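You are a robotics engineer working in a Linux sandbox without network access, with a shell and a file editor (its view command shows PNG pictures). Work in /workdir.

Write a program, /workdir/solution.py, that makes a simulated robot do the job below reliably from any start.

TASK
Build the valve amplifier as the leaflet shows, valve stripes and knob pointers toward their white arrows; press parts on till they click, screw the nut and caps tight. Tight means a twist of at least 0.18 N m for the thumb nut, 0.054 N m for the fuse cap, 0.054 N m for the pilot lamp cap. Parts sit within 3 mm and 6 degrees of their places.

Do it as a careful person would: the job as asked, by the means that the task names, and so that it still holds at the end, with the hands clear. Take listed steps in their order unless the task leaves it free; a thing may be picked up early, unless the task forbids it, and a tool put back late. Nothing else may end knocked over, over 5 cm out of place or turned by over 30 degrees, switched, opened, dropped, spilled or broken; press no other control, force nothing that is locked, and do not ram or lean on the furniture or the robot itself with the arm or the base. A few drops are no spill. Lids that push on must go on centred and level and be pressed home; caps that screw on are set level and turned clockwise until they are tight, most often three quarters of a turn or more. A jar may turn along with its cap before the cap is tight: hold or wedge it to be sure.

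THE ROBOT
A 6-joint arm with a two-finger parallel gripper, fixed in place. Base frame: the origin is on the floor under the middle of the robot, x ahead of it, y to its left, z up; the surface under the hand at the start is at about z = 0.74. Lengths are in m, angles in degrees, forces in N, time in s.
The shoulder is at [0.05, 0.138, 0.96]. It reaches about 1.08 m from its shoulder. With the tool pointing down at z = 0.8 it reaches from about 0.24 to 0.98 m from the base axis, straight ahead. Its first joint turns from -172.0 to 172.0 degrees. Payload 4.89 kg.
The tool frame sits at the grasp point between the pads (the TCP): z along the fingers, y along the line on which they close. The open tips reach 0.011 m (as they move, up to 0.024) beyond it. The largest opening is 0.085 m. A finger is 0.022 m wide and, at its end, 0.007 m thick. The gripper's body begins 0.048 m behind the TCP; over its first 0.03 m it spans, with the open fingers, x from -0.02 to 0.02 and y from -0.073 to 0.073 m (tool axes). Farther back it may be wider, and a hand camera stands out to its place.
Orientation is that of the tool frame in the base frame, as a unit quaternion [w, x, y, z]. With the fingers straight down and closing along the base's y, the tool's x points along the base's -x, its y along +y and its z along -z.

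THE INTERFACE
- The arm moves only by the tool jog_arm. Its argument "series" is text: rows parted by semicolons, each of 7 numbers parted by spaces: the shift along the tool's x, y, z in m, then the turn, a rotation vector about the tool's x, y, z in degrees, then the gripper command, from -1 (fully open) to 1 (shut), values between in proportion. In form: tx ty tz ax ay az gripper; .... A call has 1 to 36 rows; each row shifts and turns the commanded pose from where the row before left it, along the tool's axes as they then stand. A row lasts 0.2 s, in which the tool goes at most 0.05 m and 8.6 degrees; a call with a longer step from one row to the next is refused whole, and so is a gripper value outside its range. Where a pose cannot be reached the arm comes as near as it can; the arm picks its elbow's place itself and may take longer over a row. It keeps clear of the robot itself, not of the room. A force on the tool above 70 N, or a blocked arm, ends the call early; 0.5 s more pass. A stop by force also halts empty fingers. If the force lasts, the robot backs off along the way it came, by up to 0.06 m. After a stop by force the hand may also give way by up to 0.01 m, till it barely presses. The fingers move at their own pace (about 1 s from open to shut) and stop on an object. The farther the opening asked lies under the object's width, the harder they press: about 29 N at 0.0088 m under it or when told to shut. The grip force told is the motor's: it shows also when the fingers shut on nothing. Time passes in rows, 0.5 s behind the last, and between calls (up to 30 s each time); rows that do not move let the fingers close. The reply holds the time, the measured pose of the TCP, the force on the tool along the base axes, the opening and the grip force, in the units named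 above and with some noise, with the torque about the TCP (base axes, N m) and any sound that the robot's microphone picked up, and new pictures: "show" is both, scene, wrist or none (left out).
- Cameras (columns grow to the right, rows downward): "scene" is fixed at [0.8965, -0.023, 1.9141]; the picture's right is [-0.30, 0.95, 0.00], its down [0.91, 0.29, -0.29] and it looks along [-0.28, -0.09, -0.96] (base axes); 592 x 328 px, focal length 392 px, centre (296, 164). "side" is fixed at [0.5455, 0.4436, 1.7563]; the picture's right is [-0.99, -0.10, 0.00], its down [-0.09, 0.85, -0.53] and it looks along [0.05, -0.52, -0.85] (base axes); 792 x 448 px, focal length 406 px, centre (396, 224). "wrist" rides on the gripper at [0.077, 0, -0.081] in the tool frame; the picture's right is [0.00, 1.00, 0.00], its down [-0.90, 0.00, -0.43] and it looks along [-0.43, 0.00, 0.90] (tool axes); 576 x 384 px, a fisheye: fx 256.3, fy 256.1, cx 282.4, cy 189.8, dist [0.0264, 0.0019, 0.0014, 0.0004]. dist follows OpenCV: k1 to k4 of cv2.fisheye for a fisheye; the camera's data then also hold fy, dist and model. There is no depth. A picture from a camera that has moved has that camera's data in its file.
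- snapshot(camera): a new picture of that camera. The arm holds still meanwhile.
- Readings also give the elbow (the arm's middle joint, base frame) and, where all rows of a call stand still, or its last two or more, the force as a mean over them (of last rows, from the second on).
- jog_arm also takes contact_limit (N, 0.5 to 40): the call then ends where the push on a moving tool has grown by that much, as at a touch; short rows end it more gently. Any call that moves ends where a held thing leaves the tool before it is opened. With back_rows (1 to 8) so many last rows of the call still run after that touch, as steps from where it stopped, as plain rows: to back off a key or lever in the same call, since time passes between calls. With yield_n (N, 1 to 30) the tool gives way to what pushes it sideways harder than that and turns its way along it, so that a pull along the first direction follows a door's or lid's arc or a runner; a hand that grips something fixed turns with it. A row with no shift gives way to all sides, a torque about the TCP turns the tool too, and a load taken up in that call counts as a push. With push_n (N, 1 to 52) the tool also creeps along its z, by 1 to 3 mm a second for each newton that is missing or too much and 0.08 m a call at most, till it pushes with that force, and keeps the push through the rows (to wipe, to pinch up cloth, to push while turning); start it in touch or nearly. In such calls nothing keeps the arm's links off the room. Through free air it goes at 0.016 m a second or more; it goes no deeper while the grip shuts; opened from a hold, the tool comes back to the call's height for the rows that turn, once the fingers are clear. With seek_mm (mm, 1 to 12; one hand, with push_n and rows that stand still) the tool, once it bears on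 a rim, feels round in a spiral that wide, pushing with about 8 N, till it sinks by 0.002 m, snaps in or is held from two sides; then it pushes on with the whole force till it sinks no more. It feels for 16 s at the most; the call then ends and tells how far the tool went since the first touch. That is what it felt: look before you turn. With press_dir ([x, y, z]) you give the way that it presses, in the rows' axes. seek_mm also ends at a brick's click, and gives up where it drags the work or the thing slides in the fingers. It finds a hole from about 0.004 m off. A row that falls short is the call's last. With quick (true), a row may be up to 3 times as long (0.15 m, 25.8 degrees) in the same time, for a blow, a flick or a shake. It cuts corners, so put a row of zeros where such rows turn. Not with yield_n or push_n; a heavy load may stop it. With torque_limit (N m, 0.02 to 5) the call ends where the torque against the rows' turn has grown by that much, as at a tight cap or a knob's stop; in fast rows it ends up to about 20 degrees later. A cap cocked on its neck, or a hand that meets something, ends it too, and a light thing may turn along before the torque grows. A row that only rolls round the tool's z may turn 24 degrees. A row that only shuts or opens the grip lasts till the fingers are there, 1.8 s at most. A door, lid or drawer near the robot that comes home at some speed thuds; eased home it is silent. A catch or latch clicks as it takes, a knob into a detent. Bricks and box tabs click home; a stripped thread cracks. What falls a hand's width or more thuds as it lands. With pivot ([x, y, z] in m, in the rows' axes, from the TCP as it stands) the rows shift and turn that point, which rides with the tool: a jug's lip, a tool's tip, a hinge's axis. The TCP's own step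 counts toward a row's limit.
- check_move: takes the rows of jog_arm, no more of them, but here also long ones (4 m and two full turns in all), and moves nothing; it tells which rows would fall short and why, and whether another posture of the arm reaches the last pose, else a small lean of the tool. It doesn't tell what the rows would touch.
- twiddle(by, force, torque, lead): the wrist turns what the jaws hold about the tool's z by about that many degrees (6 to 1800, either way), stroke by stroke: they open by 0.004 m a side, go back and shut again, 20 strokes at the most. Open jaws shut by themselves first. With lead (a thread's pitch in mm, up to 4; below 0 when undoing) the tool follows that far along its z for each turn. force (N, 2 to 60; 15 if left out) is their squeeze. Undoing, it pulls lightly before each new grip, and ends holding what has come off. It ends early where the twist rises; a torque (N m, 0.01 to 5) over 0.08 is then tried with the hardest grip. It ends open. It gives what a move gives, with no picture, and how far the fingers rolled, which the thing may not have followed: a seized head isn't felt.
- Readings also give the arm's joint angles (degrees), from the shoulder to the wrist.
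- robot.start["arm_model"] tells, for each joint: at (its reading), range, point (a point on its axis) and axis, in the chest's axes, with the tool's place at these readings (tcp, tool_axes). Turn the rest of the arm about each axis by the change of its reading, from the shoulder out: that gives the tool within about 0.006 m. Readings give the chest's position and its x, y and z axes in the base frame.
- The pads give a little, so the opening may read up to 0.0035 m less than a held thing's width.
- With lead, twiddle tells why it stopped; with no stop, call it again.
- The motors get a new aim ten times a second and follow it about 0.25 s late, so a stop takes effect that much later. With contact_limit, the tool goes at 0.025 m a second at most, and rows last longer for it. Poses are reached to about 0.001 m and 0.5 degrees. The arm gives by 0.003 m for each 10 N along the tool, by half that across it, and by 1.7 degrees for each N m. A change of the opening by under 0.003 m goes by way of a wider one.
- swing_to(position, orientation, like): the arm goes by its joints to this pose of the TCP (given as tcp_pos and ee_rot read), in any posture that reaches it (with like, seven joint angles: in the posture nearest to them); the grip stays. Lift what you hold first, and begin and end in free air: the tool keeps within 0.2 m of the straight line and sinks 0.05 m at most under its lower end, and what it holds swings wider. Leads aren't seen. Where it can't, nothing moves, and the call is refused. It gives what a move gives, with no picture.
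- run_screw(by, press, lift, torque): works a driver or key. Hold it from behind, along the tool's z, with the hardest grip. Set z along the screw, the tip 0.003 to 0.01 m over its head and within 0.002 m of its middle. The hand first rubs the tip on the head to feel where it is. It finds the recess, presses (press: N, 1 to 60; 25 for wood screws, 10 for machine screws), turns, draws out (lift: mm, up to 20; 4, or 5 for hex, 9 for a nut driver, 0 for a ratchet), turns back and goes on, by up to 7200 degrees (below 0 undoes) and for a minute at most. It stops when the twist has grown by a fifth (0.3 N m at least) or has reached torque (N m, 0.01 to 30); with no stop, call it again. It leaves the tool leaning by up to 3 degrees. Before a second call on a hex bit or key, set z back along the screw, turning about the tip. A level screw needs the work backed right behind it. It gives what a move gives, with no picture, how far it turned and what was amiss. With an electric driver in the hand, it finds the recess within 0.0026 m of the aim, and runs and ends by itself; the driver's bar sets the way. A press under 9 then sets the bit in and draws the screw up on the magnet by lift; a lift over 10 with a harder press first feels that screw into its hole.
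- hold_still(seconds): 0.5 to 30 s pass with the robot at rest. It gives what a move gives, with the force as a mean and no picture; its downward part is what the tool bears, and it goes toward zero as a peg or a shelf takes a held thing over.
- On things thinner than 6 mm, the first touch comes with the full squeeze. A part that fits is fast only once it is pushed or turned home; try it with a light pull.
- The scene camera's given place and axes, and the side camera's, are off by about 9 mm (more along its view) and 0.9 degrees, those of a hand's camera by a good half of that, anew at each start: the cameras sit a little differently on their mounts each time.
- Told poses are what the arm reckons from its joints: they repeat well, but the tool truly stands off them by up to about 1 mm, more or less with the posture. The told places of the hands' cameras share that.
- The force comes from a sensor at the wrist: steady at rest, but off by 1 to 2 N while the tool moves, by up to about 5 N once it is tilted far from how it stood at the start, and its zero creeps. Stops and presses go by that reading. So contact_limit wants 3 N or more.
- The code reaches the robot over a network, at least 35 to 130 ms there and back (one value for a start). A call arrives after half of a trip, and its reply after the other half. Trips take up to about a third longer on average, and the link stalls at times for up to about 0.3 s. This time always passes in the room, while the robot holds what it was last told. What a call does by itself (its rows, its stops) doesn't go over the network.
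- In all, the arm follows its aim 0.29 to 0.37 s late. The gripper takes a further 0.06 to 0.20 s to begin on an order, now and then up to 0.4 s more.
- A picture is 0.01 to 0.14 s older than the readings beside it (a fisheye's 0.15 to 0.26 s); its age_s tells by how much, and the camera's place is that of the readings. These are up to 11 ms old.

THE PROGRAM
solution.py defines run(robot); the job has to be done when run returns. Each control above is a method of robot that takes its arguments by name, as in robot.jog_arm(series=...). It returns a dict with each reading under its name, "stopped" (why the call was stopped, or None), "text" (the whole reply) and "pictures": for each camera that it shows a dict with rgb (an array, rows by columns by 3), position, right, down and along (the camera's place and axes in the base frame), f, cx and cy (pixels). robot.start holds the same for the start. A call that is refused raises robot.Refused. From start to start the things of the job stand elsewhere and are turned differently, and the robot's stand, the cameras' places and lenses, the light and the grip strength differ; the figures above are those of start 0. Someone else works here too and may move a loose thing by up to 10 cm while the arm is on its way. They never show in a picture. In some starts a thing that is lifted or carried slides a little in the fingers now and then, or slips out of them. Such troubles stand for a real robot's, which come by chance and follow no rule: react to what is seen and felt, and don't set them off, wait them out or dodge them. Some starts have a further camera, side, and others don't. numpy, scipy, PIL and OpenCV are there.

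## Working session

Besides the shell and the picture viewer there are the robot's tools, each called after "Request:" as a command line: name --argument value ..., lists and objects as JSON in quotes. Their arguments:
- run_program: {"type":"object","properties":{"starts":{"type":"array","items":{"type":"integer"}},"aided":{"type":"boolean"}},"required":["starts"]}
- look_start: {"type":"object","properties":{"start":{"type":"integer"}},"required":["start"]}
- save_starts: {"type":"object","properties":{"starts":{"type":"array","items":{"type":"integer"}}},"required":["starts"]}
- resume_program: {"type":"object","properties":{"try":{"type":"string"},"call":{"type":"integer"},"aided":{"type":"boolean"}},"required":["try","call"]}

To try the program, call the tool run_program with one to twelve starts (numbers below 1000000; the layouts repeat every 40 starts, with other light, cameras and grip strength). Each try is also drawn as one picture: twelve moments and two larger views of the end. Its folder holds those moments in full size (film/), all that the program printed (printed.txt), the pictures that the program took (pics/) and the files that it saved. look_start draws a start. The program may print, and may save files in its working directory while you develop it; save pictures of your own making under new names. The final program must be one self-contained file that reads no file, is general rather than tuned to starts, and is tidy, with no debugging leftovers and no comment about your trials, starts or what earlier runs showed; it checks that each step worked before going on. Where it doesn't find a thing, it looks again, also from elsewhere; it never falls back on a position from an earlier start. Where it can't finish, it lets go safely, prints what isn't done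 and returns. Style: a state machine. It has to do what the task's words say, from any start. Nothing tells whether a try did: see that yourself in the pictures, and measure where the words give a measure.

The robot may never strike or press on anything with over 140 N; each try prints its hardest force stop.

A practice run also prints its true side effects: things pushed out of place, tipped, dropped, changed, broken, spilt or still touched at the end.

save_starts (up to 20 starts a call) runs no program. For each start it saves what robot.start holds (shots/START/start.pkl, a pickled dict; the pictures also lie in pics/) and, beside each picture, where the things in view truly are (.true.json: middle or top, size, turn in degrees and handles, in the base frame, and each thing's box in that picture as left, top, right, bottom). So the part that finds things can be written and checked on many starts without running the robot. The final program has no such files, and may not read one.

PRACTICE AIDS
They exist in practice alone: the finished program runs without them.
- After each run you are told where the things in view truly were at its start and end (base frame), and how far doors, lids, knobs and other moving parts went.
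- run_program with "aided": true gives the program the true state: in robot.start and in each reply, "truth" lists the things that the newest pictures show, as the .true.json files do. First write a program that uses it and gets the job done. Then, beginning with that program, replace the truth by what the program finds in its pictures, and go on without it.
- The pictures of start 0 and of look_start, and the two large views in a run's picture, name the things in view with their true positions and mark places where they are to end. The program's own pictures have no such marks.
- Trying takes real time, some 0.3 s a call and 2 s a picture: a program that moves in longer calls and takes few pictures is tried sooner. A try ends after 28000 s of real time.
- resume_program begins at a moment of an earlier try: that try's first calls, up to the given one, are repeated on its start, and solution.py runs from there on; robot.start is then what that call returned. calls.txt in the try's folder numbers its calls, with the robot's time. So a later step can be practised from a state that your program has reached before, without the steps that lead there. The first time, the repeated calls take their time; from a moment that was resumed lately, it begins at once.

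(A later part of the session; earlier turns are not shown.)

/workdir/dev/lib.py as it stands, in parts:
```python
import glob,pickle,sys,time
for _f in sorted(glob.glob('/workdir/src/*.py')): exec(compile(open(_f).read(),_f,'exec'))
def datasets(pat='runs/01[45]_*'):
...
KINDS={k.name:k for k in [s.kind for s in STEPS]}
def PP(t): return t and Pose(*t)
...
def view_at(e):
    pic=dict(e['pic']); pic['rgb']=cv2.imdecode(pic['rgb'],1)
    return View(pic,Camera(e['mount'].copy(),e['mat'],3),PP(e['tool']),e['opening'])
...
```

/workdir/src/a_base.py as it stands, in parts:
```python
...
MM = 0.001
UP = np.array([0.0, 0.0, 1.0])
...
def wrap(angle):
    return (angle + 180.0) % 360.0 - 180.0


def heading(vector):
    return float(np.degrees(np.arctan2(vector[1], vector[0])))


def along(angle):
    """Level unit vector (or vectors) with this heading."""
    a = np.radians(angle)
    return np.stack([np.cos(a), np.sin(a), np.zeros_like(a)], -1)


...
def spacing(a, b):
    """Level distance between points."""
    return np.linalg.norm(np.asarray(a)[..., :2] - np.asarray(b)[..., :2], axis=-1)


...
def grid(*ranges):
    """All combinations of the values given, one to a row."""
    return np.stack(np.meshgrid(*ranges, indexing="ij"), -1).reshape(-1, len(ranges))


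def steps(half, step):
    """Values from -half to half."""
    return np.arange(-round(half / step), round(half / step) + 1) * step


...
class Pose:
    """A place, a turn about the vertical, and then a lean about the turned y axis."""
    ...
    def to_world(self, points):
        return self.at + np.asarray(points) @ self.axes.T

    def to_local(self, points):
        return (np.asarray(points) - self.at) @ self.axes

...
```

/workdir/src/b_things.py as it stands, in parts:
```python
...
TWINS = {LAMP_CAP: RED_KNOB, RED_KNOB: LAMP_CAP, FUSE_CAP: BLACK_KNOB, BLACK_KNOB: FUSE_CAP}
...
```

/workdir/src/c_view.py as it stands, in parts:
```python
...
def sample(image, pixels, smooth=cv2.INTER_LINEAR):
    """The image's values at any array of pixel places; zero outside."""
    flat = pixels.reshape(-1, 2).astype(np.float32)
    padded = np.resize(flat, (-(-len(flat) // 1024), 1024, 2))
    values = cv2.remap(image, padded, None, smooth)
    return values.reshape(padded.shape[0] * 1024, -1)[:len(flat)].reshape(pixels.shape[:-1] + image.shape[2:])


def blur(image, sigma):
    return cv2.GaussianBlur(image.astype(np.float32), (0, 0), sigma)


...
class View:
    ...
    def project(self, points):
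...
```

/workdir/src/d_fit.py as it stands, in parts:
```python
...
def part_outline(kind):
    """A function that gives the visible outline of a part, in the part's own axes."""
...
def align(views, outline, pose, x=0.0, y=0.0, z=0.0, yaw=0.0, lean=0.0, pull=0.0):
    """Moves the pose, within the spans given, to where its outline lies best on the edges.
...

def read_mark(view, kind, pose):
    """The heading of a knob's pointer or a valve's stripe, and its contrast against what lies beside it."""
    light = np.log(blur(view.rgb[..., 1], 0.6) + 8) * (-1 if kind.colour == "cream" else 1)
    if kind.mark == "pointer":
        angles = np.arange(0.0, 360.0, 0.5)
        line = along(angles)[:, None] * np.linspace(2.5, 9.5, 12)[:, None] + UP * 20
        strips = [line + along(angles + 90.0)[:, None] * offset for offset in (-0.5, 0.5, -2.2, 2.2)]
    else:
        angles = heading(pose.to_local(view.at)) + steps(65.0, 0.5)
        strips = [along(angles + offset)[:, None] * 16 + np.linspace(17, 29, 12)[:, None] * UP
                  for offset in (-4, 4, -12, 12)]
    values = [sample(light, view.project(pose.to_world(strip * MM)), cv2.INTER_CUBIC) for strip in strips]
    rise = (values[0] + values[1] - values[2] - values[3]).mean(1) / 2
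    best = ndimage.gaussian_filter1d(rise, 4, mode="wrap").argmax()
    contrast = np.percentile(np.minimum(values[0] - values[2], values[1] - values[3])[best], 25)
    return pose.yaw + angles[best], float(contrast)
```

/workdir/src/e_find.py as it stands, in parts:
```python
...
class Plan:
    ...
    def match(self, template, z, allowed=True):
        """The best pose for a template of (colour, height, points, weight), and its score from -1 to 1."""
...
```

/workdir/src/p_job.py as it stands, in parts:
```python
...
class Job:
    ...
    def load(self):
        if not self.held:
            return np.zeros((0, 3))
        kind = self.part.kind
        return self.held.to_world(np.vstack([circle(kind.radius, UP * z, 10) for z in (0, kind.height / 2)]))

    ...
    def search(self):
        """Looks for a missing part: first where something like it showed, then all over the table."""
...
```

View /workdir/v/k.png

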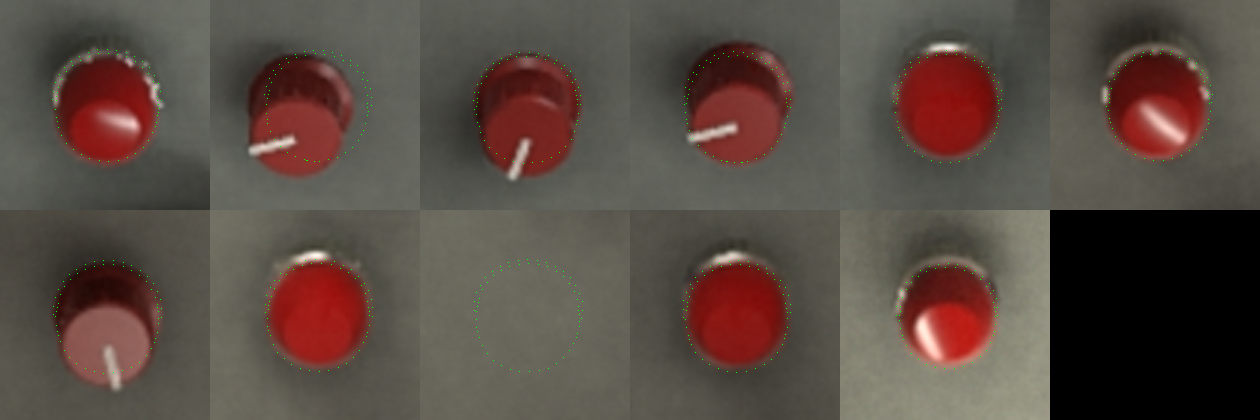

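View /workdir/v/l.png

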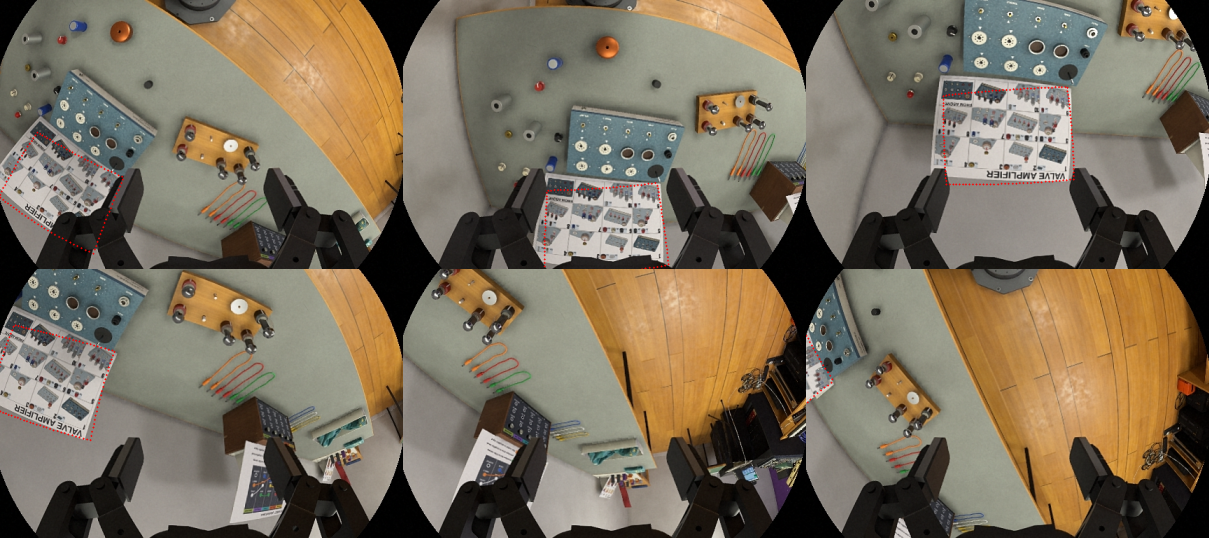

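```bash
cd /workdir; cat > dev/slides.py <<'E'
exec(open('/workdir/dev/lib.py').read())
for d in sorted(glob.glob('/workdir/runs/'+sys.argv[1]+'*')):
    try: R=pickle.load(open(d+'/views.pkl','rb'))
    except Exception: continue
    out=[]; last=None
    for e in R:
        if not e['part'] or not e['truth']: continue
        k=KINDS[e['part'][0]]; tool=PP(e['tool']); h=PP(e['held'])
        at=tool.to_world(h.at) if h else e['part'][1][0]
        t=[t for t in e['truth'] if k.name.split()[-1] in t['name'] and np.linalg.norm(t['centre']-at-UP*k.height/2)<0.03]
        if not t: continue
        t=t[0]
        if h:
            loc=tool.to_local(np.array(t['centre']))-h.at; loc[2]-=(t['foot_top_z'][1]-t['foot_top_z'][0])/2
            if np.abs(loc).max()>0.0025 or t['tilt']>2: out.append(f"{e['step']}{k.name[:5]}:{e['state'][:3]} {np.round(loc*1e3).astype(int)} t{t['tilt']}")
    print(d[-10:],' | '.join(out)[:900])
E
python3 dev/slides.py 017; python3 - <<'E'
import re,glob
for d in sorted(glob.glob('/workdir/runs/017*')):
    out=[];m=None;y=None
    for l in open(d+'/trace.txt'):
        if l[0].isdigit():
            st=l.split(' #')[0].split(); yaw=float(re.search(r' y(-?\d+)',l)[1])
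            if st[-1]=='pick': pm=m; py=yaw; first=True
            if st[-1]=='aim' and first: gy=yaw
        r=re.match(r'\s+mark (\S+) c',l)
        if r:
            m=float(r[1])
            if st[-1]=='aim' and first: out.append(f"{st[0]}:{(m-(pm+py-gy)+180)%360-180:.0f}"); first=False
    print(d[-7:],out)
E
```

```text
017_start0 
017_start1 
017_start2 0trans:aim [3 0 0] t0
017_start3 
017_start4 1washe:aim [ 1  1 -3] t2
017_start5 
_start0 ['7:1', '8:-2', '9:-1', '10:-1']
_start1 []
_start2 ['7:2', '8:-4', '9:-4', '10:-3', '13:-1', '14:1', '15:0', '16:-0', '17:0']
_start3 ['7:-1', '8:-1', '9:-2', '10:-0', '13:-0', '14:0', '15:1', '16:0', '17:-1']
_start4 []
_start5 []
```

```bash
cd /workdir; python3 - <<'E'
def edit(name,*pairs):
    p='/workdir/src/'+name; s=open(p).read()
    for a,b in pairs:
        assert s.count(a)==1,(name,a,s.count(a))
        s=s.replace(a,b)
    open(p,'w').write(s)
open('/workdir/dev/ed.py','w').write('''def edit(name,*pairs):
    p='/workdir/'+(name if '/' in name else 'src/'+name); s=open(p).read()
    for a,b in pairs:
        assert s.count(a)==1,(name,a,s.count(a))
        s=s.replace(a,b)
    open(p,'w').write(s)
''')
s=open('src/d_fit.py').read(); s=s[:s.index('def read_mark(')]+'''def ridge(view, pose, strips, dark=False):
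    """How much brighter (or darker) two inner strips are than the outer strip beside each, point by point."""
    light = np.log(blur(view.rgb[..., 1], 0.5) + 8) * (-1 if dark else 1)
    outer_a, inner_a, inner_b, outer_b = (sample(light, view.project(pose.to_world(strip * MM)), cv2.INTER_CUBIC)
                                          for strip in strips)
    return np.stack([inner_a - outer_a, inner_b - outer_b])


def read_mark(view, kind, pose):
    """The heading of a knob's pointer or a valve's stripe, and its contrast against what lies beside it."""
    def pointer(angles, middles):
        line = middles[:, None] + along(angles)[:, None] * np.linspace(-4.5, 4.5, 14)[:, None] + UP * 20
        strips = [line + along(angles + 90.0)[:, None] * offset for offset in (-1.7, -0.5, 0.5, 1.7)]
        return ridge(view, pose, strips, kind.colour == "cream")

    if kind.mark == "pointer":
        angles = np.arange(0.0, 360.0, 2.0)
        rough = angles[pointer(angles, along(angles) * 5.5).mean((0, 2)).argmax()]
        turns, offsets = grid(steps(16.0, 0.25), steps(1.6, 0.08)).T
        angles = rough + turns
        rise = pointer(angles, along(rough) * 5.5 + along(rough + 90.0) * offsets[:, None])
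    else:
        angles = heading(pose.to_local(view.at)) + steps(65.0, 0.5)
        rise = ridge(view, pose, [along(angles + offset)[:, None] * 16 + np.linspace(17, 29, 12)[:, None] * UP
                                  for offset in (-12, -4, 4, 12)])
    scores = rise.mean((0, 2))
    weights = np.maximum(scores - scores.max() + 0.1 * abs(scores.max()), 0) + 1e-12
    contrast = np.percentile(rise[:, scores.argmax()].min(0), 15)
    return pose.yaw + np.average(angles, weights=weights), float(contrast)
'''
open('src/d_fit.py','w').write(s)
E
cat > dev/t10.py <<'E'
exec(open('/workdir/dev/lib.py').read())
from collections import defaultdict
rows=defaultdict(list); tw=defaultdict(list)
for d in sorted(glob.glob('/workdir/runs/'+sys.argv[1]+'*/views.pkl')):
    for e in pickle.load(open(d,'rb')):
        if not(e['part'] and e['truth'] is not None and e['state'] in('approach','aim','insert','check')): continue
        k=KINDS[e['part'][0]]
        if not(k.mark or k in TWINS): continue
        v=view_at(e); h=PP(e['held'])
        pose=Pose(v.tool.to_world(h.at),v.tool.yaw,v.tool.lean+h.lean) if h else Pose(e['part'][1][0],v.tool.yaw)
        t=[t for t in e['truth'] if ('knob' in t['name'] or ' valve' in t['name']) and spacing(t['centre'],pose.at)<0.018]
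        if k in TWINS and e['state']=='approach':
            kn=k if k.mark else TWINS[k]; q,s=align([v],part_outline(kn),Pose(pose.at),x=0.016,y=0.016); s2=align([v],part_outline(TWINS[kn]),Pose(pose.at),x=0.016,y=0.016)[1]
            if s>0.3: tw[kn.colour,bool(t)].append((round(read_mark(v,kn,q)[1],2),round(s-s2,2)))
        if not t or not k.mark: continue
        pose,s=align([v],part_outline(k),pose,x=0.003,y=0.003,pull=0.03)
        a,c=read_mark(v,k,pose); rows[k.mark,e['state']].append((wrap(a-t[0]['yaw']-(90 if k.mark=='pointer' else -90)),c))
for k,A in rows.items(): A=np.array(A); print(k,len(A),'mean %.1f sd %.1f max %.1f'%(A[:,0].mean(),A[:,0].std(),abs(A[:,0]).max()),'contrast',np.sort(A[:,1])[:4].round(2))
for k,A in tw.items(): print(k,sorted(A,reverse=not k[1])[:9])
E
python3 dev/t10.py 017
```

```text
('pointer', 'approach') 22 mean -2.4 sd 16.0 max 73.0 contrast [-0.02 -0.    0.04  0.35]
('pointer', 'aim') 11 mean 0.2 sd 0.6 max 1.6 contrast [0.65 0.67 0.76 0.78]
('pointer', 'insert') 12 mean -0.0 sd 0.7 max 2.2 contrast [0.64 0.66 0.72 0.73]
('pointer', 'check') 11 mean 0.1 sd 0.6 max 1.8 contrast [0.61 0.61 0.64 0.73]
('stripe', 'approach') 10 mean 0.3 sd 0.8 max 1.6 contrast [0.51 0.55 0.64 0.67]
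('stripe', 'aim') 10 mean 0.0 sd 0.4 max 0.8 contrast [0.89 1.05 1.07 1.09]
('stripe', 'insert') 10 mean -0.1 sd 0.7 max 1.2 contrast [0.96 1.01 1.05 1.06]
('stripe', 'check') 10 mean -0.4 sd 0.6 max 1.8 contrast [0.74 0.74 0.76 0.77]
('red', False) [(0.1, -0.09), (0.01, -0.17), (-0.0, -0.09), (-0.03, -0.05), (-0.04, -0.12), (-0.33, -0.08)]
('black', False) [(0.88, 0.22), (0.84, 0.17), (0.0, -0.25), (-0.0, -0.27), (-0.0, -0.28), (-0.01, -0.24), (-0.01, -0.27)]
('red', True) [(0.35, 0.03), (0.61, -0.03), (0.68, -0.01), (0.69, 0.08), (0.69, 0.09), (0.81, 0.02), (0.82, 0.02)]
('black', True) [(0.53, 0.15), (0.64, 0.1), (0.79, 0.11), (0.88, 0.19)]
```

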